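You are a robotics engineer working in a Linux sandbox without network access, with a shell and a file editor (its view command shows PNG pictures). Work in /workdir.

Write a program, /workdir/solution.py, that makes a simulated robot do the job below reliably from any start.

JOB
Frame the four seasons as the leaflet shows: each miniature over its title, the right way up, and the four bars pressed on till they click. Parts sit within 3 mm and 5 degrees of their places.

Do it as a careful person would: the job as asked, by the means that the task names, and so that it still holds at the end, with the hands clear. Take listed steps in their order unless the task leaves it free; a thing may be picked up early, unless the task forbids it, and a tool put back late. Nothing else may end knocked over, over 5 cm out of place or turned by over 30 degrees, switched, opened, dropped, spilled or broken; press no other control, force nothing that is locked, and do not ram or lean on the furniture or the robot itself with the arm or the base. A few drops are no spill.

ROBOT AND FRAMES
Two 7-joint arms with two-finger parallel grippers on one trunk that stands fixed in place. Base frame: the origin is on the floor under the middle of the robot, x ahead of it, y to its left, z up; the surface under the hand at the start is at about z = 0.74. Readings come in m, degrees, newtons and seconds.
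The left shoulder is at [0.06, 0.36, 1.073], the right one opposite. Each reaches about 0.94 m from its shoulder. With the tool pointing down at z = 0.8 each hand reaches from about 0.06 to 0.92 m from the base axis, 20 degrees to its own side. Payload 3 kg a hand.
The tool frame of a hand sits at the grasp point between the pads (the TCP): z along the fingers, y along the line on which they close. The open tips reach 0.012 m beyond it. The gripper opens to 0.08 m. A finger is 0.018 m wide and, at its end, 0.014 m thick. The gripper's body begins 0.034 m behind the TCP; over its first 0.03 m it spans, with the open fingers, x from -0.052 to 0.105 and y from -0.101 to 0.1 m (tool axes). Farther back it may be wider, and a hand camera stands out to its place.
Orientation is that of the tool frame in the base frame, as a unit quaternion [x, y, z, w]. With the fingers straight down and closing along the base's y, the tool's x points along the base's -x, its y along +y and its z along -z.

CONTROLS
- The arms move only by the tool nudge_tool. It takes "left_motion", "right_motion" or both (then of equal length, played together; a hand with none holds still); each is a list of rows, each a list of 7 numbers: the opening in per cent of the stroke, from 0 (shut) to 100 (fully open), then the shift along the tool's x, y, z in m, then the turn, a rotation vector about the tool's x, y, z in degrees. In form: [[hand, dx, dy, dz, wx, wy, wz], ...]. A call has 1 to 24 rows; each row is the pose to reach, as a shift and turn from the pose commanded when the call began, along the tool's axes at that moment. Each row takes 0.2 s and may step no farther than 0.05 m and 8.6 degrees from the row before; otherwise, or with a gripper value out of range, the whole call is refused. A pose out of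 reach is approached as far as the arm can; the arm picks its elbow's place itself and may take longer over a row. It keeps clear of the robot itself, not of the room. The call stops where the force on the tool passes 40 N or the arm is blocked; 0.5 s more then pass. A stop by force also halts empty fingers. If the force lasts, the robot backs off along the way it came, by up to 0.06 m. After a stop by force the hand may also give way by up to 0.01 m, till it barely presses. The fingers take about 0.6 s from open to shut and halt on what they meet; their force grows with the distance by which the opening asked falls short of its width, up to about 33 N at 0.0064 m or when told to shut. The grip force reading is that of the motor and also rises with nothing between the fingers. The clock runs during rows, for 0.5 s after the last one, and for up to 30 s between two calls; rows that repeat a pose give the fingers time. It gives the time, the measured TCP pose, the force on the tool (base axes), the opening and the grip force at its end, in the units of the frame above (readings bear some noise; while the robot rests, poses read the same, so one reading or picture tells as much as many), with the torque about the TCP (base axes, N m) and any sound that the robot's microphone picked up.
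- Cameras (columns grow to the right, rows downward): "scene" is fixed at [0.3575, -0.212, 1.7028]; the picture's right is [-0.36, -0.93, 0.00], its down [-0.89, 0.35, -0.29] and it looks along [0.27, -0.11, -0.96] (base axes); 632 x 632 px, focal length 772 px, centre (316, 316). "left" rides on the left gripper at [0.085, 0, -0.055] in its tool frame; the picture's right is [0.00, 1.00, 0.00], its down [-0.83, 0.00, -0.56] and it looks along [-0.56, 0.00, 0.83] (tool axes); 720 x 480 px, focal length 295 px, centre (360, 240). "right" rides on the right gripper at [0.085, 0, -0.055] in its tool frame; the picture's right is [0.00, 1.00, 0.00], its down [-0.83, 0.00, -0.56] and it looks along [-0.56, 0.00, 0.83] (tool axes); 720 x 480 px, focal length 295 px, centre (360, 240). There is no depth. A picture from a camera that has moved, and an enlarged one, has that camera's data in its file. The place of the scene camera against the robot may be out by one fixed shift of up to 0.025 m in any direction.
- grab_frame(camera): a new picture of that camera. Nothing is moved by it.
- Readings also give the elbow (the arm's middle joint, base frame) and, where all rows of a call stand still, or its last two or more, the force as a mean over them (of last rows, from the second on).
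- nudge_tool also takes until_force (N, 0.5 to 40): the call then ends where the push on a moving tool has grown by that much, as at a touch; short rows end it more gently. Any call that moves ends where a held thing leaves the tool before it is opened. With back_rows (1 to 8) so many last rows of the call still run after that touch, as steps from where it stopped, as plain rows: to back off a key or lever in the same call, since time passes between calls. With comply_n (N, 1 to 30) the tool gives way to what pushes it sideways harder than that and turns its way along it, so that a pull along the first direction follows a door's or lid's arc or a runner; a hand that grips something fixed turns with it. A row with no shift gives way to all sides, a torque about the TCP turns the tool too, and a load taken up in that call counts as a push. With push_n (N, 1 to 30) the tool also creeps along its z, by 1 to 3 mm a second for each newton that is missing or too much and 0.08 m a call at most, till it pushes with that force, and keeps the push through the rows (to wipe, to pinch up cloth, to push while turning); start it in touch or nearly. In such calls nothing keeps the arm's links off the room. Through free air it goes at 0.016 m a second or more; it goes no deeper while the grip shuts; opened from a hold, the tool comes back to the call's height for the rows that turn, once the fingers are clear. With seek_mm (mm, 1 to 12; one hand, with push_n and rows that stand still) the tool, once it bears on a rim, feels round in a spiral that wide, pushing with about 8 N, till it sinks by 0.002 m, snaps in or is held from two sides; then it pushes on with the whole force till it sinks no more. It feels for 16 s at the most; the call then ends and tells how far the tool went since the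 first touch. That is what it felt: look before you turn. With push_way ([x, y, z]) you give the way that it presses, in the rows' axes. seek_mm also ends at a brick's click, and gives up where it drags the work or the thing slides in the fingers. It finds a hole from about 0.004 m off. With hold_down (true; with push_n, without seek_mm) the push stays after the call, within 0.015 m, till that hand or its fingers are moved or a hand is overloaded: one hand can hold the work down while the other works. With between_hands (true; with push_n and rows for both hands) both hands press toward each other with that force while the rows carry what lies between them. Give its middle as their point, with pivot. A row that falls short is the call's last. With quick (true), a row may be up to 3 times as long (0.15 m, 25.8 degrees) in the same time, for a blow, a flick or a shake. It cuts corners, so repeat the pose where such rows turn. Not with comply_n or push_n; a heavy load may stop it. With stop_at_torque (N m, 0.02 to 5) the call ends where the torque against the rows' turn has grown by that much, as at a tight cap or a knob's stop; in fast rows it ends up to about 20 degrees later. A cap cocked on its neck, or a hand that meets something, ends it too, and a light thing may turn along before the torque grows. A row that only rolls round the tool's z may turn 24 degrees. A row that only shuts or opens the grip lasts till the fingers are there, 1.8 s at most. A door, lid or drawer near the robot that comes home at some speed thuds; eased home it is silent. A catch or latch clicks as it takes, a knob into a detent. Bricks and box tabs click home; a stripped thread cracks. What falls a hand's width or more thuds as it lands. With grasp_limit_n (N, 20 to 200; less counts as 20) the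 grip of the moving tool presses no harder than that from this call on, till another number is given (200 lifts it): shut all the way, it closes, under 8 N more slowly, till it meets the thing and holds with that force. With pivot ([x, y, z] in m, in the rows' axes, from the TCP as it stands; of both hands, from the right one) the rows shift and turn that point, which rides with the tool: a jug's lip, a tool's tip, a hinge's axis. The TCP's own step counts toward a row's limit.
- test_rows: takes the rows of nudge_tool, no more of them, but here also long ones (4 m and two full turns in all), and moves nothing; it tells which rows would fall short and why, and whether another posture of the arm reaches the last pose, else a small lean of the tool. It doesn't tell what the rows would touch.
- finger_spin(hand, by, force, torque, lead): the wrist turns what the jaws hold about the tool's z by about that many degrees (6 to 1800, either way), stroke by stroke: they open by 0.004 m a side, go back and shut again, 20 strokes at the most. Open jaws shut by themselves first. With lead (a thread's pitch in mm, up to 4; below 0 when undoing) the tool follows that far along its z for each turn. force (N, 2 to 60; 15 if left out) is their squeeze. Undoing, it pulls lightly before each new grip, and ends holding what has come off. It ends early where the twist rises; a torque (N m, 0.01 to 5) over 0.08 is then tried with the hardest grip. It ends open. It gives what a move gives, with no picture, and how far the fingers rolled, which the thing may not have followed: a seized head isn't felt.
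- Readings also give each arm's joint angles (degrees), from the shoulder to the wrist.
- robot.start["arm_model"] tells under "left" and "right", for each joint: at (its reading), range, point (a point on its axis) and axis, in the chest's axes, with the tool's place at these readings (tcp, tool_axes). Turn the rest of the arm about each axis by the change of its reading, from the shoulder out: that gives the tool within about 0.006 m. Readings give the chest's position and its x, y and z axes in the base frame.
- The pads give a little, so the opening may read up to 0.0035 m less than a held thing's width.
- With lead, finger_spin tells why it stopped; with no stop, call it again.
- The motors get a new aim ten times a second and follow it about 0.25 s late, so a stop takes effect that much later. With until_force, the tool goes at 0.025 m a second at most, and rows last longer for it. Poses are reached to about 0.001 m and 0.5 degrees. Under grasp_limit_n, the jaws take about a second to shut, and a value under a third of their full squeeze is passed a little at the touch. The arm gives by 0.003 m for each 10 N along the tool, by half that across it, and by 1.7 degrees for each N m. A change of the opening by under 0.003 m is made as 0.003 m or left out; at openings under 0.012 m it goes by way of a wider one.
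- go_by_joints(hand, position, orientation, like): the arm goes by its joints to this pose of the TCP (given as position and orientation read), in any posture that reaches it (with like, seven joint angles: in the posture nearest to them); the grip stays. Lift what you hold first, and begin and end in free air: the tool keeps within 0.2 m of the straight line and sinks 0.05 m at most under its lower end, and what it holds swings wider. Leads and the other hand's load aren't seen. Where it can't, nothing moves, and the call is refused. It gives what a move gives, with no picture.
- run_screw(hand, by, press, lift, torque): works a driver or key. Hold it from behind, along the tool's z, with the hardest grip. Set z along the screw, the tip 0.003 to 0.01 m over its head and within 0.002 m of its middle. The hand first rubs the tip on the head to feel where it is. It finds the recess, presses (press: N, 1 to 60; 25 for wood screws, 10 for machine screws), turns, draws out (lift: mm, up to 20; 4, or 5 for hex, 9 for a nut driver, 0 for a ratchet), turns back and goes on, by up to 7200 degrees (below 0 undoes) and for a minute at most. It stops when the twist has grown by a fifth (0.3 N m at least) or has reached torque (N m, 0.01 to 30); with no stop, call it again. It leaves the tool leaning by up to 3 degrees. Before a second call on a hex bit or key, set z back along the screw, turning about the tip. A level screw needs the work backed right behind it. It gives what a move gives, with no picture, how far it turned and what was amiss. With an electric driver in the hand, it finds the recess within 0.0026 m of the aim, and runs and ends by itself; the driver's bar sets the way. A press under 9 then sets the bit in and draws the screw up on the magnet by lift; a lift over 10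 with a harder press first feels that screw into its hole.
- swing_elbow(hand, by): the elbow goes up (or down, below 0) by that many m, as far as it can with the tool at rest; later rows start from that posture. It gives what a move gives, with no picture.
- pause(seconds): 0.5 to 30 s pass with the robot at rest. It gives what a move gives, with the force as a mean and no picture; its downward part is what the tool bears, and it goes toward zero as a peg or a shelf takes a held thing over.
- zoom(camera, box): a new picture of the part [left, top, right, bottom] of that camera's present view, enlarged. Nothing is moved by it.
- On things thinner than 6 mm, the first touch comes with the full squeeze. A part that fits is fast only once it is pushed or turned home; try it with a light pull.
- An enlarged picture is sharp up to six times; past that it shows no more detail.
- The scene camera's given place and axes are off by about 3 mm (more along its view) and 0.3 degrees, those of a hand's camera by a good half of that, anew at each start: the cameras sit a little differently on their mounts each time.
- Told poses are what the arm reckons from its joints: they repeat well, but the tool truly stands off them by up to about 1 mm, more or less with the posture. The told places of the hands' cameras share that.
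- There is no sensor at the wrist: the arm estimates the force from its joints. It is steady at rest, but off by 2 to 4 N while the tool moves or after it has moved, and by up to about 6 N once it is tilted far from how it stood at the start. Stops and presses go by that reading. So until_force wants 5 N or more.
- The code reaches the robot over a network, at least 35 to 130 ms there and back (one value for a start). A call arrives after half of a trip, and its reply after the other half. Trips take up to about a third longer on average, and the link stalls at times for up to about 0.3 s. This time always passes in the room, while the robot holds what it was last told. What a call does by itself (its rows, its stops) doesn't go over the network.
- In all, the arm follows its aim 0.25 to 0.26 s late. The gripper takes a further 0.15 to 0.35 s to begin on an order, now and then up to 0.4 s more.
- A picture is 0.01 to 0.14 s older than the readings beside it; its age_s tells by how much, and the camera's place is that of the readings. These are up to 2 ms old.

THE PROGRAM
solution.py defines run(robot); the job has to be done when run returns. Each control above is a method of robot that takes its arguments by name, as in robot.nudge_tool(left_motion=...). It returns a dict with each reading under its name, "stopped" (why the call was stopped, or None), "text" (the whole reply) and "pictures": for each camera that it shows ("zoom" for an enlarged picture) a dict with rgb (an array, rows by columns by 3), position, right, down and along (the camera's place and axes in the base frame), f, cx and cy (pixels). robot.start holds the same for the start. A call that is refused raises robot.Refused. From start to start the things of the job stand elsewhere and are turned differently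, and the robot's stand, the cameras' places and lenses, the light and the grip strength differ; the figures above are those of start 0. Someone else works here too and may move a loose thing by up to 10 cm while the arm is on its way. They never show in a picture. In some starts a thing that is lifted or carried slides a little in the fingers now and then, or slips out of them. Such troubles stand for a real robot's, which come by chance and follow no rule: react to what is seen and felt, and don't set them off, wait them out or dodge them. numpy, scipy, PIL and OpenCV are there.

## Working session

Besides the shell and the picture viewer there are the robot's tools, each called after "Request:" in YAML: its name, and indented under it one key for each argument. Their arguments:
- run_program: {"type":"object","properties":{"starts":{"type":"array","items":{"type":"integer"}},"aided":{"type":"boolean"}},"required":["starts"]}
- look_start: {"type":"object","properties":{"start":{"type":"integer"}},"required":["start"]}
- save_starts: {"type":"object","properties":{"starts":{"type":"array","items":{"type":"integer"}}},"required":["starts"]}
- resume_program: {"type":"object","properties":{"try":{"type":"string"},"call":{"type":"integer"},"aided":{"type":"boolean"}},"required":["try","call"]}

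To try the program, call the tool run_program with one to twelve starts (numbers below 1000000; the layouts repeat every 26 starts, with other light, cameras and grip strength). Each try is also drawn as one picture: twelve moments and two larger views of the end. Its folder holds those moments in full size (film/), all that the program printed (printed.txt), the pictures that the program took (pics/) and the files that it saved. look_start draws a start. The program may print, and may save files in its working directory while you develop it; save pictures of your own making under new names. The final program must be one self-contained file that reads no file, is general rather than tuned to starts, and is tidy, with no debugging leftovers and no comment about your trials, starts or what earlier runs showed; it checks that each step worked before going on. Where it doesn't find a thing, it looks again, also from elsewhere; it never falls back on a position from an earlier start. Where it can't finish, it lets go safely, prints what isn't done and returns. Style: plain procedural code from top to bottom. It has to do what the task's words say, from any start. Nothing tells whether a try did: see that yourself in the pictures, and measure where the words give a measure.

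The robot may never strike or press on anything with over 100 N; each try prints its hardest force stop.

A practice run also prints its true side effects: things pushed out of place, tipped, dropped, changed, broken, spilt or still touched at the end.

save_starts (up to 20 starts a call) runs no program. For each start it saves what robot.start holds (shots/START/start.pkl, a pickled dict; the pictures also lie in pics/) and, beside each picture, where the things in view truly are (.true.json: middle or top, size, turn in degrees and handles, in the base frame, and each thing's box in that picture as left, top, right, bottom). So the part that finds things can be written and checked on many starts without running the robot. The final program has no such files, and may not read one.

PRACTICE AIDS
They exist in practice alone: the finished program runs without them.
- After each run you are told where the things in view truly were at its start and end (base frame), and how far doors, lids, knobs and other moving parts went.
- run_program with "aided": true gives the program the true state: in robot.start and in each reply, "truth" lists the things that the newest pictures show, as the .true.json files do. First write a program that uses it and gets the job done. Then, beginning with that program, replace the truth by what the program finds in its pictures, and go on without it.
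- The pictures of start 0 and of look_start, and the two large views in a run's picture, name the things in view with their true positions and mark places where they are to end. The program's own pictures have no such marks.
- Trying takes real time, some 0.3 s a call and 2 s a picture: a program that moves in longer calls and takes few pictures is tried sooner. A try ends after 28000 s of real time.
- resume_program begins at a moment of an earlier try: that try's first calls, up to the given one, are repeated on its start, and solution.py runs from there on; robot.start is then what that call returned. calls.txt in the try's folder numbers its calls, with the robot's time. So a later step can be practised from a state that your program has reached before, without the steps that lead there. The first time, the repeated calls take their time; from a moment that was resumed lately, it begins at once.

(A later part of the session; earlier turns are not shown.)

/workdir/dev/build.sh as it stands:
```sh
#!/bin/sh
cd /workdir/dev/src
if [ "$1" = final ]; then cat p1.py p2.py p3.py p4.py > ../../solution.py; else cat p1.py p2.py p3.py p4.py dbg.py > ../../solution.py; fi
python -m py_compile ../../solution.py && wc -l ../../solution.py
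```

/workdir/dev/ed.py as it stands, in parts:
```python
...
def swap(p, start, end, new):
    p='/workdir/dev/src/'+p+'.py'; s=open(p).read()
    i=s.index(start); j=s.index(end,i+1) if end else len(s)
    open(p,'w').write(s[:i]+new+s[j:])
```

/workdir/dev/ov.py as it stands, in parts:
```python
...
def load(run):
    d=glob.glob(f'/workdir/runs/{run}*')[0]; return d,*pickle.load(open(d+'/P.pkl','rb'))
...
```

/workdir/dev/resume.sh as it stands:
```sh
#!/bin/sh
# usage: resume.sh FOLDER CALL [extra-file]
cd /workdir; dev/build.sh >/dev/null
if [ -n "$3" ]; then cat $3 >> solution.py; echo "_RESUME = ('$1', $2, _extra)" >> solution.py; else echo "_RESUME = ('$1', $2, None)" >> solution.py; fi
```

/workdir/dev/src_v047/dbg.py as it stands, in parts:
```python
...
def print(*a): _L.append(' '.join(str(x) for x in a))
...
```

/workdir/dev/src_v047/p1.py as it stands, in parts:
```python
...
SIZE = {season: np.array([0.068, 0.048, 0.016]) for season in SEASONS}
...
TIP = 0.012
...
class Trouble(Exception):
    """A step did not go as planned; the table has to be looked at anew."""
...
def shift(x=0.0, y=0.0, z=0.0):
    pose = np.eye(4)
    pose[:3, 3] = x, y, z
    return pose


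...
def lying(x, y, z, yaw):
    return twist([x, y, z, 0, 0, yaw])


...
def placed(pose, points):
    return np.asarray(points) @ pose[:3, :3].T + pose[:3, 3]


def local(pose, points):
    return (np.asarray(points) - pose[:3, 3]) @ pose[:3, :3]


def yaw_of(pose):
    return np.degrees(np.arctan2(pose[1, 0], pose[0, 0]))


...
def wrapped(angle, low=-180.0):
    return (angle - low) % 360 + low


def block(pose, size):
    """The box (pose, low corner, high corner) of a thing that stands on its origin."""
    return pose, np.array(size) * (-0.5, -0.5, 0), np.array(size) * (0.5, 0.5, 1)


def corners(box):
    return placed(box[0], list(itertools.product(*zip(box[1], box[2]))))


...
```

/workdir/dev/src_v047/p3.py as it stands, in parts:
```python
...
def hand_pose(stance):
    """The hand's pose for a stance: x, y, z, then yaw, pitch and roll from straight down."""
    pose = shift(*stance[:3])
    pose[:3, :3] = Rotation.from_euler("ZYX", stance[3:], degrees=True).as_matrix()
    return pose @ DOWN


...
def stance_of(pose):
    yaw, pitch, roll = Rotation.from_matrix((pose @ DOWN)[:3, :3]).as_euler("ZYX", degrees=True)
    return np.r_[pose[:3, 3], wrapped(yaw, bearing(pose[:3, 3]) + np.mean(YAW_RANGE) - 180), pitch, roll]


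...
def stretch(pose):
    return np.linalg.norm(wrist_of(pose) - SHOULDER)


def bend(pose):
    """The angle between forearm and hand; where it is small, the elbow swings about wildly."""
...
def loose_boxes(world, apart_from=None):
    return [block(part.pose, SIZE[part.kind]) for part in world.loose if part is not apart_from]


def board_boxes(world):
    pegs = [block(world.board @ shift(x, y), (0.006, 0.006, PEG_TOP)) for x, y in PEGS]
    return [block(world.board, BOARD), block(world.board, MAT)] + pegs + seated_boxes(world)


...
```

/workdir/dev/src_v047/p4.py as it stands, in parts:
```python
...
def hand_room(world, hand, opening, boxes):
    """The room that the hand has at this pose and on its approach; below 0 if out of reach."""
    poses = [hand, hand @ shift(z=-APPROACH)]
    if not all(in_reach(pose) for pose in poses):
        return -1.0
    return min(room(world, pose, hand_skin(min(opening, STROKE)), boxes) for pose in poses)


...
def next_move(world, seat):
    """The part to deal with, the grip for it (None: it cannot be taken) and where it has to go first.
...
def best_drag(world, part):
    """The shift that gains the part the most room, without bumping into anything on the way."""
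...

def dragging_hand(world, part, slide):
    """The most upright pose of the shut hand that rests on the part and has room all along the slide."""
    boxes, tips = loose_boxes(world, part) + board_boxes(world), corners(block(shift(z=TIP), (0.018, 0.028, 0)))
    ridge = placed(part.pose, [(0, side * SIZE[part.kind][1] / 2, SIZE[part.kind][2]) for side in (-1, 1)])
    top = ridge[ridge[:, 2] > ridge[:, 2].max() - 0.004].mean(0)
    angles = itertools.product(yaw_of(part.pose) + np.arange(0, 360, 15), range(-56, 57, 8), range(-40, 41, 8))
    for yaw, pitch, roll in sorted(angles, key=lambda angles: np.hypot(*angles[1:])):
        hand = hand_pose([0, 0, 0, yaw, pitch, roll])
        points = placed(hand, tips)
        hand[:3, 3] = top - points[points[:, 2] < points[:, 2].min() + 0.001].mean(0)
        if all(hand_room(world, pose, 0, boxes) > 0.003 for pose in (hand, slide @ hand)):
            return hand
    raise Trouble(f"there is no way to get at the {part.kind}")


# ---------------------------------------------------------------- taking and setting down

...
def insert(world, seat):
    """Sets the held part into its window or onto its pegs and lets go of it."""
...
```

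```bash
cd /workdir; cat dev/src/dbg.py; cat dev/ov.py; cat dev/ed.py; ls; ls tries 2>/dev/null | tail -15
```

```text
# ---- debug tail
import time as _t
_print, _L = print, []
def print(*a): _L.append(' '.join(str(x) for x in a))
np.set_printoptions(precision=2, suppress=True, linewidth=160)
_fit, _send, _look, _N, _W, _ff, _mg = fit, send, look, [0, 0], [], fit_face, measure_grip
tilt_of = lambda P: angle_between(P[:3, 2], np.array([0, 0, 1.]))
_K = (1e3, 1e3, 1e3, 1, 1, 1)
def _who():
    import sys
    f = sys._getframe(2)
    while f.f_code.co_name in ('fit_part', '<genexpr>'): f = f.f_back
    return f.f_code.co_name
def fit(view, marks, guess, spread, boxes, reach):
    import sys
    pose, q = _fit(view, marks, guess, spread, boxes, reach)
    who = sys._getframe(1).f_code.co_name
    d = untwist(between(guess, pose)) * _K
    if who not in ('sight_miniatures', 'calibrate', 'fit_board', 'fit_bar', 'finish', 'fit_lean') or (q < 0.75 and who not in ('fit_bar', 'fit_lean')): print(f'  fit {who} pic{_N[1]} q={q:.2f} d={d}')
    if who != 'fit_bar': _N.append((_N[1], who, view.camera, pose, guess, marks.astype("f4"), boxes))
    return pose, q
def fit_face(view, face, frame, offset, spread, *starts):
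    import sys
    pose, q = _ff(view, face, frame, offset, spread, *starts)
    who = _who()
    if who == 'seek_face': return pose, q
    if who not in ('measure_grip', 'check_windows', 'sight_miniatures') or .5 < q < .85: print(f'  face {who} pic{_N[1]} q={q:.2f} d={untwist(between(frame, pose)) * _K}')
    if who != 'measure_grip': _N.append((_N[1], who, view.camera, pose @ offset, frame @ offset, part_marks('summer').astype("f4"), []))
    return pose, q
_fb = fit_bar
def fit_bar(view, kind, frame, offset, spread, boxes, reach, *a):
    import sys
    pose, q = _fb(view, kind, frame, offset, spread, boxes, reach, *a)
    who = _who()
    if who == 'fitted' and spread is not TRIANGULATED: return pose, q
    if who not in ('measure_grip', 'sight_bars', 'inspect') or (q < .7 and who == 'sight_bars'): print(f'  bar {who} pic{_N[1]} q={q:.2f} d={untwist(between(frame, pose)) * _K}')
    if who not in ('measure_grip', 'inspect'): _N.append((_N[1], who, view.camera, pose @ offset, frame @ offset, part_marks(kind).astype("f4"), boxes))
    return pose, q
def measure_grip(world, **k):
    g = world.grip
    try: _mg(world, **k)
    finally:
        k = world.held.kind; v = _V[0]
        q = settle(v, part_marks(k), world.hand @ world.grip, np.full(6, 1e-6), [], .0007)[1]
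        print(f'  grip {k} pic{_N[1]} edge q={q:.2f} w={world.width} d={untwist(world.grip @ np.linalg.inv(g)) * _K}')
        _N.append((_N[1], 'grip', v.camera, world.hand @ world.grip, world.hand @ g, part_marks(k).astype("f4"), []))
_V, _E = [None], [1, 0, 0]
_te = tuck_elbow
def tuck_elbow(world):
    q = world.joints; _te(world); _E[2] += 1
    print(f'  tuck {q.round().astype(int)} -> {world.joints.round().astype(int)} room {elbow_room(world, q):.3f} -> {elbow_room(world, world.joints):.3f} z {world.hand[2, 3]:.3f}')
def send(world, poses, **options):
    r = _send(world, poses, **options); _N[0] += 1
    if not _W: _W.append(world)
    _E[0] = min(_E[0], elbow_room(world, world.joints)); _E[1] = max(_E[1], abs(world.joints[2]))
    snd = [l for l in r['text'].split('\n') if not l.startswith(('left', 'right', 'chest', 'time'))]
    snd = [l for l in snd if not l.startswith(('stop', 'hardest'))]
    if 'passed its limit' in str(r['stopped']) or 'blocked' in str(r['stopped']) or any('snap' not in l for l in snd): import sys; print('! t', r['time_s'], sys._getframe(1).f_code.co_name, sys._getframe(2).f_code.co_name, str(r['stopped'])[:70], snd)
    if r['stopped'] or snd: print(f"  t={r['time_s']} {str(r['stopped'])[11:75]} {snd} F={r['right_ft_force']} w={world.width}")
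    return r
_P = []
def look(world, box=None):
    v = _V[0] = _look(world, box); _N[1] += 1
    cv2.imwrite(f'v{_N[1]:03d}.jpg', v.rgb[..., ::-1].astype('u1'), [1, 95])
    _P.append(dict(told=v.told, camera=v.camera, f=v.f, centre=v.centre, hand=world.hand, width=world.width, board=world.board, grip=world.grip,
                   held=world.held and world.held.kind, filled=dict(world.filled), loose=[(p.kind, p.pose) for p in world.loose], table=world.table))
    return v
def _wrap(name, show):
    f = globals()[name]
    def g(*a, **k):
        t = _t.process_time()
        try: r = f(*a, **k)
        except Trouble as e: print(f'{name} TROUBLE {e}'); raise
        print(f'{name} [{_t.process_time() - t:.1f}s]', show(r, *a)); return r
    globals()[name] = g
_p = lambda P: f'({P[0,3]:.3f},{P[1,3]:.3f},{P[2,3]:.4f},{yaw_of(P):.0f})'
_wrap('survey', lambda r, w, *a: f'board {_p(w.board)} wall {w.wall:.3f} side {w.side:.3f} foot {w.foot:.3f} front {w.front:.3f} clutter {w.clutter.n} ' + ' '.join(p.kind[:3] + _p(p.pose) for p in w.loose))
_wrap('inspect', lambda r, w, p, e: f'{p.kind} found {r} sure {p.sure} propped {p.propped} {_p(p.pose)} tilt {tilt_of(p.pose):.1f} pic{_N[1]}')
_wrap('trace_axis', lambda r, *a: f'{r[1]:.2f} h {(r[0][:, 2] - .74) * 1e3}')
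_wrap('calibrate', lambda r, w: f'mount {untwist(w.mount) * (1e3, 1e3, 1e3, 1, 1, 1)} table {w.table:.4f}')
_wrap('next_move', lambda r, w, *a: f'seat {a[0]} {r[0].kind} {r[1] and Rotation.from_matrix((r[1].pose @ DOWN)[:3, :3]).as_euler("ZYX", degrees=True)} place {None if r[2] is None else _p(r[2])}')
_wrap('pick', lambda r, w, p, g: f'{p.kind} w={w.width} stance {stance_of(w.hand)} grip {untwist(w.grip @ g.squared) * (1e3, 1e3, 1e3, 1, 1, 1)}')
_wrap('seek_face', lambda r, v, f, pt: f'{pt} q={r[1]:.2f} {_p(r[0])} tilt {tilt_of(r[0]):.0f}')
_wrap('dragging_hand', lambda r, w, p, s: f'{p.kind} {_p(p.pose)} slide {s[:2, 3] * 1e3} stance {stance_of(r)}')
_se, _lo = seat_error, lower
def seat_error(world, seat, pose):
    import sys
    e = _se(world, seat, pose); who = sys._getframe(1).f_code.co_name
    if who == 'line_up': print('  ERR', e * _K)
    if who == 'lies_in_seat' and sys._getframe(2).f_code.co_name == 'finish': print('SEATED', e * _K)
    return e
def lower(world, seat, h):
    r = _lo(world, seat, h); print('  LOW', _se(world, seat, world.hand @ world.grip) * _K, round(r * 1e3, 1)); return r
_DROP, _follow = [], follow
def follow(world, stances, step, *a):
    if _DROP and a and world.held:
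        share = _DROP.pop(0)
        if share:
            poses = sweep(stances, step); n = max(int(share * len(poses)), 2)
            while n > 21: send(world, poses[:20]); poses = poses[20:]; n -= 20
            rows = rows_for(world.hand, (poses + poses[-1:] * 3)[:n + 3], 0)
            for row in rows[n - 1:]: row[0] = min(100 * (world.span + 0.012) / STROKE, 100)
            r = world.robot.nudge_tool(right_motion=rows); world.hand = pose_in(r, 'right'); send(world, [world.hand] * 8)
            print('DROP', world.held.kind, _p(world.hand @ world.grip), world.width)
            raise Trouble(f'dropped the {world.held.kind}')
    return _follow(world, stances, step, *a)
_ml = move_left
def move_left(world, goal, opening, *a):
    w = _ml(world, goal, opening, *a); r = _LAST[0]
    print(f"  left w={w} off={untwist(between(goal, pose_in(r, 'left'))) * _K} F={r['left_ft_force']} q={np.round(r['left_joint angles']).astype(int)}")
    return w
_C, _S, _LAST = [0], {}, [None]
class _Count:
    def __init__(self, robot): self._r = robot
    def __getattr__(self, name):
        a = getattr(self._r, name)
        if name in ('start', 'Refused'): return a
        def f(**k):
            r = _LAST[0] = a(**k); _C[0] += 1; return r
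        return f
def _keep(name):
    f = globals()[name]
    def g(world, *a):
        import pickle
        _S[_C[0]] = name, a, pickle.dumps({k: v for k, v in vars(world).items() if k not in ('robot', 'frame')})
        print(f'@{_C[0]} {name}')
        return f(world, *a)
    globals()[name] = g
_keep('survey'); _keep('insert')
_run = run
def _resume(robot, folder, call, extra):
    import pickle
    name, a, state = pickle.load(open(f'/workdir/runs/{folder}/S.pkl', 'rb'))[call]
    world = Record(robot=robot, frame=Record(rgb=np.zeros((480, 720, 3)), **pickle.load(open(f'/workdir/runs/{folder}/S.pkl', 'rb'))['frame']), **pickle.loads(state))
    _C[0] = call; _W.append(world)
    if not hasattr(world, 'last_seen'): world.last_seen = {k: seat_pose(world, i) for i, k in enumerate(SEASONS)}
    if not hasattr(world, 'pressed'): world.pressed = {s for s in world.filled if s > 3}
    if not hasattr(world, 'caution'): world.caution = 0.0
    if not hasattr(world, 'side'): world.side = world.wall
    if not hasattr(world, 'left'): world.left = hand_pose(LEFT_REST)
    if not hasattr(world, 'arm'):
        world.arm = arm_model(pickle.load(open('/workdir/shots/8/start.pkl', 'rb')))
    world.joints = np.array(robot.start['right_joint angles']) if 'right_joint angles' in robot.start else world.joints
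    if extra: return extra(world, *a)
    if name == 'insert':
        try: part = world.held; insert(world, *a); finish(world, *a, part)
        except Trouble as e: print(f'Looking again: {e}'); recover(world)
    work(world)
_RESUME = None
def run(robot):
    import pickle, traceback
    try: _resume(_Count(robot), *_RESUME) if _RESUME else _run(_Count(robot))
    except Exception: print(traceback.format_exc()[-500:]); _print(traceback.format_exc()[-500:])
    _S['frame'] = dict(f=_W[0].frame.f, centre=_W[0].frame.centre); pickle.dump(_S, open('S.pkl', 'wb'))
    pickle.dump((_P, _N[2:]), open('P.pkl', 'wb')); pickle.dump(_W[0].faces, open('faces.pkl', 'wb'))
    open('log.txt', 'w').write('\n'.join(_L)); _print(*[l for l in _L if l.startswith(('Look', 'Not', 'The', '!'))][-8:], sep='\n')
    _print('END filled', list(_W[0].filled), 'elbow', np.round(_E, 3).tolist(), 'cpu', round(_t.process_time()))
import sys,pickle,glob
exec(''.join(open(f'/workdir/dev/src/p{k}.py').read() for k in (1,2,3,4)))
np.set_printoptions(precision=2,suppress=True,linewidth=160)
def load(run):
    d=glob.glob(f'/workdir/runs/{run}*')[0]; return d,*pickle.load(open(d+'/P.pkl','rb'))
def view_of(d,P,n):
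    p=P[n-1]; L=sorted(f for f in glob.glob(d+'/pics/*.png') if '/000_' not in f); rgb=cv2.imread(L[n-1] if len(L)==len(P) else f'{d}/v{n:03d}.jpg')[...,::-1]
    v=make_view(dict(rgb=rgb,position=p['told'][:3,3],right=p['told'][:3,0],down=p['told'][:3,1],along=p['told'][:3,2],f=p['f'],cx=p['centre'][0],cy=p['centre'][1]),hand_boxes(p['hand'],p['width']))
    v.camera=p['camera']; return v,p
def draw(im,v,marks,pose,boxes,k=1):
    e=find_edges(v,marks,pose,boxes,.0007)
    if not len(e[0]): return
    m=misses(v,v.camera,pose,e); pixel=np.linalg.norm(v.camera[:3,3]-pose[:3,3])/v.f
    for q,mm,st in zip(project(v,v.camera,placed(pose,e[0][:,:3])),m,e[3]):
        c=(0,255,0) if abs(mm)<max(.0004/pixel,.8) and st>2 else (0,255,255) if abs(mm)<max(.0004/pixel,.8) else (0,0,255)
        cv2.circle(im,(int((q[0]-.5)*16),int((q[1]-.5)*16)),20,c,-1,cv2.LINE_AA,4)
if __name__=='__main__':
    d,P,F=load(sys.argv[1]); ims=[]
    for n in map(int,sys.argv[2:]):
        v,p=view_of(d,P,n); im=v.rgb[...,::-1].astype('u1').copy()
        for k,who,cam,pose,guess,*rest in F:
            if k==n and rest: draw(im,v,rest[0],pose,rest[1])
        cv2.putText(im,str(n),(5,25),0,.8,(255,255,255),2); ims.append(im)
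    if len(ims)%2: ims.append(ims[0]*0)
    cv2.imwrite('/workdir/dev/a.png',np.vstack([np.hstack(ims[k:k+2]) for k in range(0,len(ims),2)]))
def edit(p, *pairs):
    p='/workdir/dev/src/'+p+'.py'; s=open(p).read()
    for a,b in pairs:
        assert s.count(a)==1,(p,a,s.count(a))
        s=s.replace(a,b)
    open(p,'w').write(s)
def swap(p, start, end, new):
    p='/workdir/dev/src/'+p+'.py'; s=open(p).read()
    i=s.index(start); j=s.index(end,i+1) if end else len(s)
    open(p,'w').write(s[:i]+new+s[j:])
__pycache__
dev
pics
runs
shots
solution.py
start0
```

```bash
cd /workdir; grep -n "^@\|survey\|next_move\|TROUBLE\|Looking" runs/048_start81/log.txt | cut -c1-330 | head -50
cat > dev/t31.py <<'E'
import sys; sys.path.insert(0,'/workdir/dev')
from ov import *
S=pickle.load(open('/workdir/runs/048_start81/S.pkl','rb'))
print([k for k in S])
E
python dev/t31.py
```

```text
2:@1 survey
3:survey [7.8s] board (0.603,-0.202,0.7400,171) wall -0.534 side -0.462 foot 0.881 front 0.348 clutter 1882 lon(0.801,-0.213,0.7400,-90) lon(0.838,-0.285,0.7400,-92) sho(0.587,0.027,0.7400,7) sho(0.630,-0.032,0.7400,0) sum(0.819,-0.469,0.7400,86) spr(0.764,-0.376,0.7400,93) win(0.709,-0.475,0.7400,-39) aut(0.626,-0.369,0.7400,-9
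6:@24 survey
8:survey [7.7s] board (0.602,-0.201,0.7400,171) wall -0.534 side -0.464 foot 0.881 front 0.342 clutter 1735 lon(0.838,-0.284,0.7400,-92) lon(0.801,-0.212,0.7400,90) sho(0.629,-0.030,0.7400,0) sho(0.586,0.029,0.7400,7) sum(0.819,-0.469,0.7400,86) spr(0.763,-0.375,0.7400,93) win(0.707,-0.475,0.7400,-39) aut(0.625,-0.369,0.7400,-93
9:next_move [3.7s] seat 0 summer [24. 32. -0.] place (0.547,-0.374,0.7400,86)
11:pick TROUBLE the summer is no longer where it was
12:Looking again: the summer is no longer where it was.
13:@35 survey
15:survey [7.2s] board (0.602,-0.201,0.7400,170) wall -0.534 side -0.464 foot 0.881 front 0.342 clutter 1762 lon(0.838,-0.284,0.7400,-92) lon(0.801,-0.212,0.7400,-90) sho(0.629,-0.030,0.7400,0) sho(0.586,0.029,0.7400,7) sum(0.845,-0.485,0.7400,85) spr(0.763,-0.375,0.7400,93) win(0.707,-0.475,0.7400,-40) aut(0.625,-0.369,0.7400,-
16:next_move [6.5s] seat 0 winter [-24. -16.   0.] place (0.522,-0.404,0.7400,-85)
24:@53 survey
27:survey [7.9s] board (0.602,-0.201,0.7400,170) wall -0.534 side -0.464 foot 0.881 front 0.344 clutter 1777 lon(0.838,-0.285,0.7400,88) lon(0.801,-0.212,0.7400,90) sho(0.587,0.029,0.7400,7) sho(0.629,-0.030,0.7400,0) sum(0.844,-0.486,0.7400,84) spr(0.763,-0.376,0.7400,93) win(0.526,-0.405,0.7400,-85) aut(0.625,-0.369,0.7400,-93
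28:next_move [3.4s] seat 0 spring [0. 0. 0.] place (0.749,-0.374,0.7400,138)
37:@91 survey
39:survey [7.9s] board (0.602,-0.201,0.7400,170) wall -0.534 side -0.464 foot 0.881 front 0.342 clutter 1759 lon(0.801,-0.212,0.7400,-90) lon(0.839,-0.285,0.7400,-92) sho(0.587,0.029,0.7400,7) sho(0.629,-0.030,0.7400,0) sum(0.845,-0.485,0.7400,85) spr(0.750,-0.375,0.7400,138) win(0.526,-0.405,0.7400,-85) aut(0.625,-0.369,0.7400,
40:next_move [3.7s] seat 0 summer None place None
41:dragging_hand TROUBLE there is no way to get at the summer
42:Looking again: there is no way to get at the summer.
43:@99 survey
47:survey [7.9s] board (0.602,-0.201,0.7400,170) wall -0.534 side -0.464 foot 0.881 front 0.344 clutter 1750 lon(0.801,-0.212,0.7400,-90) lon(0.839,-0.284,0.7400,88) sho(0.586,0.030,0.7400,7) sho(0.629,-0.030,0.7400,0) sum(0.845,-0.486,0.7400,85) spr(0.750,-0.375,0.7400,139) win(0.526,-0.405,0.7400,-85) aut(0.625,-0.369,0.7400,-
48:next_move [4.4s] seat 0 summer None place None
49:dragging_hand TROUBLE there is no way to get at the summer
50:Looking again: there is no way to get at the summer.
51:@109 survey
55:survey [6.6s] board (0.602,-0.201,0.7400,170) wall -0.534 side -0.462 foot 0.881 front 0.462 clutter 1311 lon(0.801,-0.212,0.7400,-90) lon(0.839,-0.285,0.7400,88) sho(0.587,0.030,0.7400,7) sho(0.629,-0.029,0.7400,0) sum(0.845,-0.486,0.7400,85) spr(0.750,-0.375,0.7400,138) win(0.526,-0.404,0.7400,-85) aut(0.625,-0.368,0.7400,-
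56:next_move [3.7s] seat 0 summer None place None
57:dragging_hand TROUBLE there is no way to get at the summer
58:Looking again: there is no way to get at the summer.
59:@119 survey
63:survey [7.0s] board (0.602,-0.201,0.7400,170) wall -0.534 side -0.462 foot 0.881 front 0.462 clutter 1305 lon(0.801,-0.212,0.7400,90) lon(0.838,-0.284,0.7400,88) sho(0.629,-0.030,0.7400,0) sho(0.586,0.029,0.7400,7) sum(0.845,-0.486,0.7400,85) spr(0.750,-0.375,0.7400,139) win(0.526,-0.405,0.7400,-85) aut(0.625,-0.368,0.7400,-9
64:next_move [4.1s] seat 0 summer None place None
65:dragging_hand TROUBLE there is no way to get at the summer
66:Looking again: there is no way to get at the summer.
67:@129 survey
70:survey [7.8s] board (0.602,-0.201,0.7400,170) wall -0.536 side -0.466 foot 0.881 front 0.390 clutter 2172 lon(0.839,-0.285,0.7400,88) lon(0.801,-0.212,0.7400,-90) sho(0.629,-0.030,0.7400,0) sho(0.587,0.030,0.7400,7) sum(0.845,-0.486,0.7400,85) spr(0.751,-0.376,0.7400,138) win(0.526,-0.405,0.7400,-85) aut(0.625,-0.369,0.7400,-
71:next_move [4.1s] seat 0 summer None place None
72:dragging_hand TROUBLE there is no way to get at the summer
73:Looking again: there is no way to get at the summer.
74:@138 survey
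77:survey [7.7s] board (0.602,-0.201,0.7400,170) wall -0.536 side -0.468 foot 0.881 front 0.390 clutter 2121 lon(0.801,-0.213,0.7400,-90) lon(0.838,-0.285,0.7400,88) sho(0.586,0.029,0.7400,7) sho(0.629,-0.030,0.7400,0) sum(0.845,-0.486,0.7400,85) spr(0.750,-0.376,0.7400,138) win(0.526,-0.405,0.7400,-85) aut(0.624,-0.369,0.7400,-
78:next_move [3.5s] seat 0 summer None place None
79:dragging_hand TROUBLE there is no way to get at the summer
80:Looking again: there is no way to get at the summer.
81:@147 survey
89:survey [7.5s] board (0.602,-0.201,0.7400,171) wall -0.536 side -0.536 foot 0.881 front 0.286 clutter 1609 lon(0.801,-0.212,0.7400,90) lon(0.839,-0.285,0.7400,-92) sho(0.587,0.029,0.7400,7) sho(0.629,-0.030,0.7400,0) spr(0.751,-0.376,0.7400,139) win(0.527,-0.405,0.7400,-85) aut(0.625,-0.369,0.7400,-93)
90:next_move TROUBLE a summer is not in sight
91:Looking again: a summer is not in sight.
92:@169 survey
100:survey [7.8s] board (0.602,-0.201,0.7400,171) wall -0.534 side -0.534 foot 0.883 front 0.286 clutter 1589 lon(0.801,-0.212,0.7400,-90) lon(0.839,-0.284,0.7400,-92) sho(0.587,0.029,0.7400,7) sho(0.629,-0.030,0.7400,0) spr(0.751,-0.375,0.7400,139) win(0.527,-0.405,0.7400,-85) aut(0.625,-0.369,0.7400,-93)
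101:next_move TROUBLE a summer is not in sight
[1, 24, 35, 53, 91, 99, 109, 119, 129, 138, 147, 169, 190, 203, 214, 225, 236, 'frame']
```

```bash
cd /workdir; cat > dev/t31.py <<'E'
import sys,time; sys.path.insert(0,'/workdir/dev')
from ov import *
S=pickle.load(open('/workdir/runs/048_start81/S.pkl','rb'))
w=Record(**pickle.loads(S[99][2]))
part=[p for p in w.loose if p.kind=='summer'][0]
slide=best_drag(w,part); print(slide[:2,3]*1e3)
boxes, tips = loose_boxes(w, part) + board_boxes(w), corners(block(shift(z=TIP), (0.018, 0.028, 0)))
for off in [(0,0),(0.02,0),(0.02,0.012),(0.02,-0.012),(0.028,0.018)]:
    top=placed(part.pose,[*off,0.016]); res=[]
    for yaw,pitch,roll in itertools.product(yaw_of(part.pose)+np.arange(0,360,15),range(-64,65,8),range(-48,49,8)):
        hand = hand_pose([0, 0, 0, yaw, pitch, roll])
        points = placed(hand, tips)
        hand[:3, 3] = top - points[points[:, 2] < points[:, 2].min() + 0.001].mean(0)
        g=min(hand_room(w,pose,0,boxes) for pose in (hand, slide@hand))
        if g>-0.02: res.append((round(g*1e3,1),round(wrapped(yaw)),pitch,roll,round(stretch(hand),3),round(bend(hand))))
    print(off,top,sorted(res)[::-1][:8])
E
python dev/t31.py
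```

```text
[-34.64  20.  ]
(0, 0) [ 0.84 -0.49  0.76] [(np.float64(1.4), 85, 48, -32, np.float64(0.647), -4), (np.float64(-0.3), 115, 48, -16, np.float64(0.637), -7), (np.float64(-0.6), -95, -24, 24, np.float64(0.655), 16), (np.float64(-1.1), 130, 56, 8, np.float64(0.637), -3), (np.float64(-2.0), 100, 48, -24, np.float64(0.641), -6), (np.float64(-2.3), -80, -24, 16, np.float64(0.662), 21), (np.float64(-3.4), -80, -32, 24, np.float64(0.642), 4), (np.float64(-4.2), 130, 48, 8, np.float64(0.642), 7)]
(0.02, 0) [ 0.85 -0.47  0.76] [(np.float64(6.2), -80, -24, 24, np.float64(0.644), 9), (np.float64(4.7), 130, 40, 0, np.float64(0.644), 9), (np.float64(4.4), -95, -16, 24, np.float64(0.654), 17), (np.float64(4.1), 115, 40, -16, np.float64(0.641), 1), (np.float64(4.0), -65, -24, 16, np.float64(0.652), 15), (np.float64(3.3), 130, 40, -8, np.float64(0.64), 2), (np.float64(2.6), 130, 48, 0, np.float64(0.638), 0), (np.float64(1.7), 130, 48, 8, np.float64(0.643), 9)]
(0.02, 0.012) [ 0.83 -0.46  0.76] [(np.float64(9.8), 130, 40, 8, np.float64(0.638), 16), (np.float64(7.1), -80, -24, 24, np.float64(0.633), 7), (np.float64(6.5), -80, -24, 16, np.float64(0.65), 20), (np.float64(5.8), 130, 40, 0, np.float64(0.633), 7), (np.float64(5.5), -95, -16, 24, np.float64(0.642), 15), (np.float64(5.1), 115, 40, -16, np.float64(0.629), -1), (np.float64(5.0), -65, -24, 16, np.float64(0.64), 13), (np.float64(4.6), 115, 40, -8, np.float64(0.645), 11)]
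(0.02, -0.012) [ 0.86 -0.47  0.76] [(np.float64(1.7), -80, -24, 24, np.float64(0.656), 11), (np.float64(1.1), 130, 40, -8, np.float64(0.652), 4), (np.float64(-0.2), 115, 40, -16, np.float64(0.652), 3), (np.float64(-1.0), -65, -32, 16, np.float64(0.657), 10), (np.float64(-1.9), -95, -16, 32, np.float64(0.649), 6), (np.float64(-2.0), 130, 48, 0, np.float64(0.649), 2), (np.float64(-2.1), 115, 40, -24, np.float64(0.641), -7), (np.float64(-2.2), 115, 48, -16, np.float64(0.649), -4)]
(0.028, 0.018) [ 0.83 -0.46  0.76] [(np.float64(12.9), -95, -16, 24, np.float64(0.636), 14), (np.float64(12.6), 130, 40, 0, np.float64(0.627), 7), (np.float64(11.5), 130, 40, -8, np.float64(0.623), -1), (np.float64(10.3), -65, -24, 16, np.float64(0.634), 12), (np.float64(10.3), -80, -24, 16, np.float64(0.644), 19), (np.float64(10.2), -80, -24, 24, np.float64(0.627), 6), (np.float64(9.8), 130, 40, 8, np.float64(0.633), 16), (np.float64(9.7), 115, 40, -16, np.float64(0.624), -2)]
```

```bash
cd /workdir; cat > dev/e.py <<'E'
exec(open('/workdir/dev/ed.py').read())
swap('p4','def dragging_hand','# ---------------------------------------------------------------- taking and', '''def dragging_spots(part):
    """Where a fingertip may rest on the part: on the middle of its top, then near its most open ends."""
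    length, width, height = SIZE[part.kind]
    ridge = placed(part.pose, [(0, side * width / 2, height) for side in (-1, 1)])
    spots = placed(part.pose, [(end * (length / 2 - 0.009), side * (width / 2 - 0.009), height)
                               for end in (-1, 1) for side in (-1, 1)])
    spots = sorted(np.unique(spots.round(4), axis=0), key=lambda spot: spot[0] - spot[1])
    return [ridge[ridge[:, 2] > ridge[:, 2].max() - 0.004].mean(0), *spots[:2]]


def dragging_hand(world, part, slide):
    """The most upright pose of the shut hand that rests on the part and has room all along the slide."""
    boxes, tips = loose_boxes(world, part) + board_boxes(world), corners(block(shift(z=TIP), (0.018, 0.028, 0)))
    angles = itertools.product(yaw_of(part.pose) + np.arange(0, 360, 15), range(-56, 57, 8), range(-40, 41, 8))
    for spot, angle in itertools.product(dragging_spots(part), sorted(angles, key=lambda angle: np.hypot(*angle[1:]))):
        hand = hand_pose([0, 0, 0, *angle])
        points = placed(hand, tips)
        hand[:3, 3] = spot - points[points[:, 2] < points[:, 2].min() + 0.001].mean(0)
        if all(hand_room(world, pose, 0, boxes) > 0.003 for pose in (hand, slide @ hand)):
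            return hand
    raise Trouble(f"there is no way to get at the {part.kind}")


''')
E
python dev/e.py
cat > dev/t31.py <<'E'
import sys,time; sys.path.insert(0,'/workdir/dev')
from ov import *
S=pickle.load(open('/workdir/runs/048_start81/S.pkl','rb'))
w=Record(**pickle.loads(S[99][2]))
part=[p for p in w.loose if p.kind=='summer'][0]
w.loose=[part]
for x,y,yaw in [(0.845,-0.486,85),(0.845,-0.505,0),(0.85,-0.495,90),(0.87,-0.50,0),(0.83,-0.49,45),(0.80,-0.508,0),(0.70,-0.508,0),(0.60,-0.508,0),(0.5,-0.508,0),(0.852,-0.40,90),(0.852,-0.2,90),(0.852,0.0,90),(0.845,-0.3,0),(0.84,-0.1,40)]:
    part.pose=lying(x,y,w.table,yaw); t=time.time()
    p,g,pl=next_move(w,0)
    if g is not None: print(x,y,yaw,'grasp',round(g.cost),round(time.time()-t,1)); continue
    slide=best_drag(w,part)
    try: h=dragging_hand(w,part,slide); print(x,y,yaw,'drag',slide[:2,3]*1e3,stance_of(h),local(part.pose,placed(h,[0,0,TIP]))*1e3,round(time.time()-t,1))
    except Trouble as e: print(x,y,yaw,'NONE',slide[:2,3]*1e3,round(time.time()-t,1))
E
python dev/t31.py
```

```text
0.845 -0.486 85 drag [-49.5  49.5] [  0.85  -0.48   0.78 -95.   -32.    32.  ] [ -3.7  -11.87  27.06] 2.7
0.845 -0.505 0 drag [-49.5  49.5] [  0.83  -0.49   0.77 -75.   -32.     8.  ] [-9.9  12.21 22.43] 4.1
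0.85 -0.495 90 drag [-49.5  49.5] [  0.85  -0.47   0.77 -75.   -24.    16.  ] [22.06  0.28 23.19] 3.7
0.87 -0.5 0 NONE [-67.61  18.12] 6.3
0.83 -0.49 45 drag [-49.5  49.5] [  0.84  -0.49   0.77 -90.   -32.    24.  ] [  5.78 -12.31  25.6 ] 2.6
0.8 -0.508 0 drag [-18.12  67.61] [  0.79  -0.5    0.77 105.    56.    16.  ] [-12.52  -5.25  25.62] 4.0
0.7 -0.508 0 drag [ 0. 70.] [  0.71  -0.5    0.77  75.    56.   -16.  ] [12.52 -5.25 25.62] 4.8
0.6 -0.508 0 drag [ 0. 70.] [  0.61  -0.5    0.77  75.    56.   -16.  ] [12.52 -5.25 25.62] 5.3
0.5 -0.508 0 drag [ 0. 70.] [  0.51  -0.5    0.77  75.    56.   -16.  ] [12.52 -5.25 25.62] 5.0
0.852 -0.4 90 grasp 12 0.0
0.852 -0.2 90 grasp 17 0.6
0.852 0.0 90 grasp 45 0.9
0.845 -0.3 0 grasp 0 0.0
0.84 -0.1 40 grasp 16 0.5
```

```bash
cd /workdir; dev/resume.sh 048_start81 91; tail -1 solution.py; sed -n 88,94p runs/048_start81/calls.txt | cut -c1-150
```

```text
_RESUME = ('048_start81', 91, None)
88 186.0 s nudge_tool
89 188.1 s nudge_tool
90 189.9 s nudge_tool
91 192.1 s nudge_tool
92 193.8 s nudge_tool
93 199.2 s nudge_tool
94 200.6 s nudge_tool
```

Request:
resume_program:
  try: "048_start81"
  call: 91

```text
start 81: the program ran to its end; ended at 885 s after 353 calls; force stops 0; side effects: none; picture: runs/049_start81/film.png
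truly, at the start (base frame, m): frame backboard middle [0.601, -0.2, 0.752], turned 171.0 degrees; autumn miniature middle [0.624, -0.367, 0.748], turned -93.0 degrees; winter miniature middle [0.707, -0.474, 0.748], turned -39.0 degrees; spring miniature middle [0.762, -0.374, 0.748], turned 93.0 degrees; summer miniature middle [0.818, -0.468, 0.748], turned 86.0 degrees; long frame bar middle [0.8, -0.21, 0.752], turned -90.0 degrees; short frame bar middle [0.628, -0.029, 0.752], turned 90.0 degrees; long frame bar middle [0.838, -0.283, 0.752], turned -92.0 degrees; short frame bar middle [0.585, 0.031, 0.752], turned -83.0 degrees; rinsing grid middle [0.615, 0.112, 0.767], turned 90.0 degrees; yellow rinsing cup middle [0.615, 0.195, 0.762], turned 90.0 degrees; rinsing grid middle [0.703, 0.112, 0.767], turned 90.0 degrees; blue rinsing cup middle [0.703, 0.195, 0.762], turned 90.0 degrees
truly, at the end (base frame, m): frame backboard middle [0.601, -0.2, 0.752], turned 171.0 degrees; autumn miniature middle [0.649, -0.173, 0.762], turned 171.0 degrees; winter miniature middle [0.564, -0.16, 0.762], turned 171.0 degrees; spring miniature middle [0.638, -0.245, 0.762], turned 171.0 degrees; summer miniature middle [0.553, -0.231, 0.762], turned 170.0 degrees; long frame bar middle [0.587, -0.286, 0.766], turned 171.0 degrees; short frame bar middle [0.5, -0.183, 0.766], turned -9.0 degrees; long frame bar middle [0.616, -0.113, 0.766], turned -9.0 degrees; short frame bar middle [0.703, -0.216, 0.766], turned 171.0 degrees; yellow rinsing cup middle [0.615, 0.195, 0.762], turned 90.0 degrees; brush washer base middle [0.675, 0.35, 0.758], turned -90.0 degrees; red ringed brush middle [0.67, 0.483, 0.761], turned -90.0 degrees; yellow ringed brush middle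 [0.67, 0.514, 0.761], turned -90.0 degrees

END filled [0, 1, 2, 3, 4, 5, 7, 6] elbow [0.059, 64.9, 12.0] cpu 85
```

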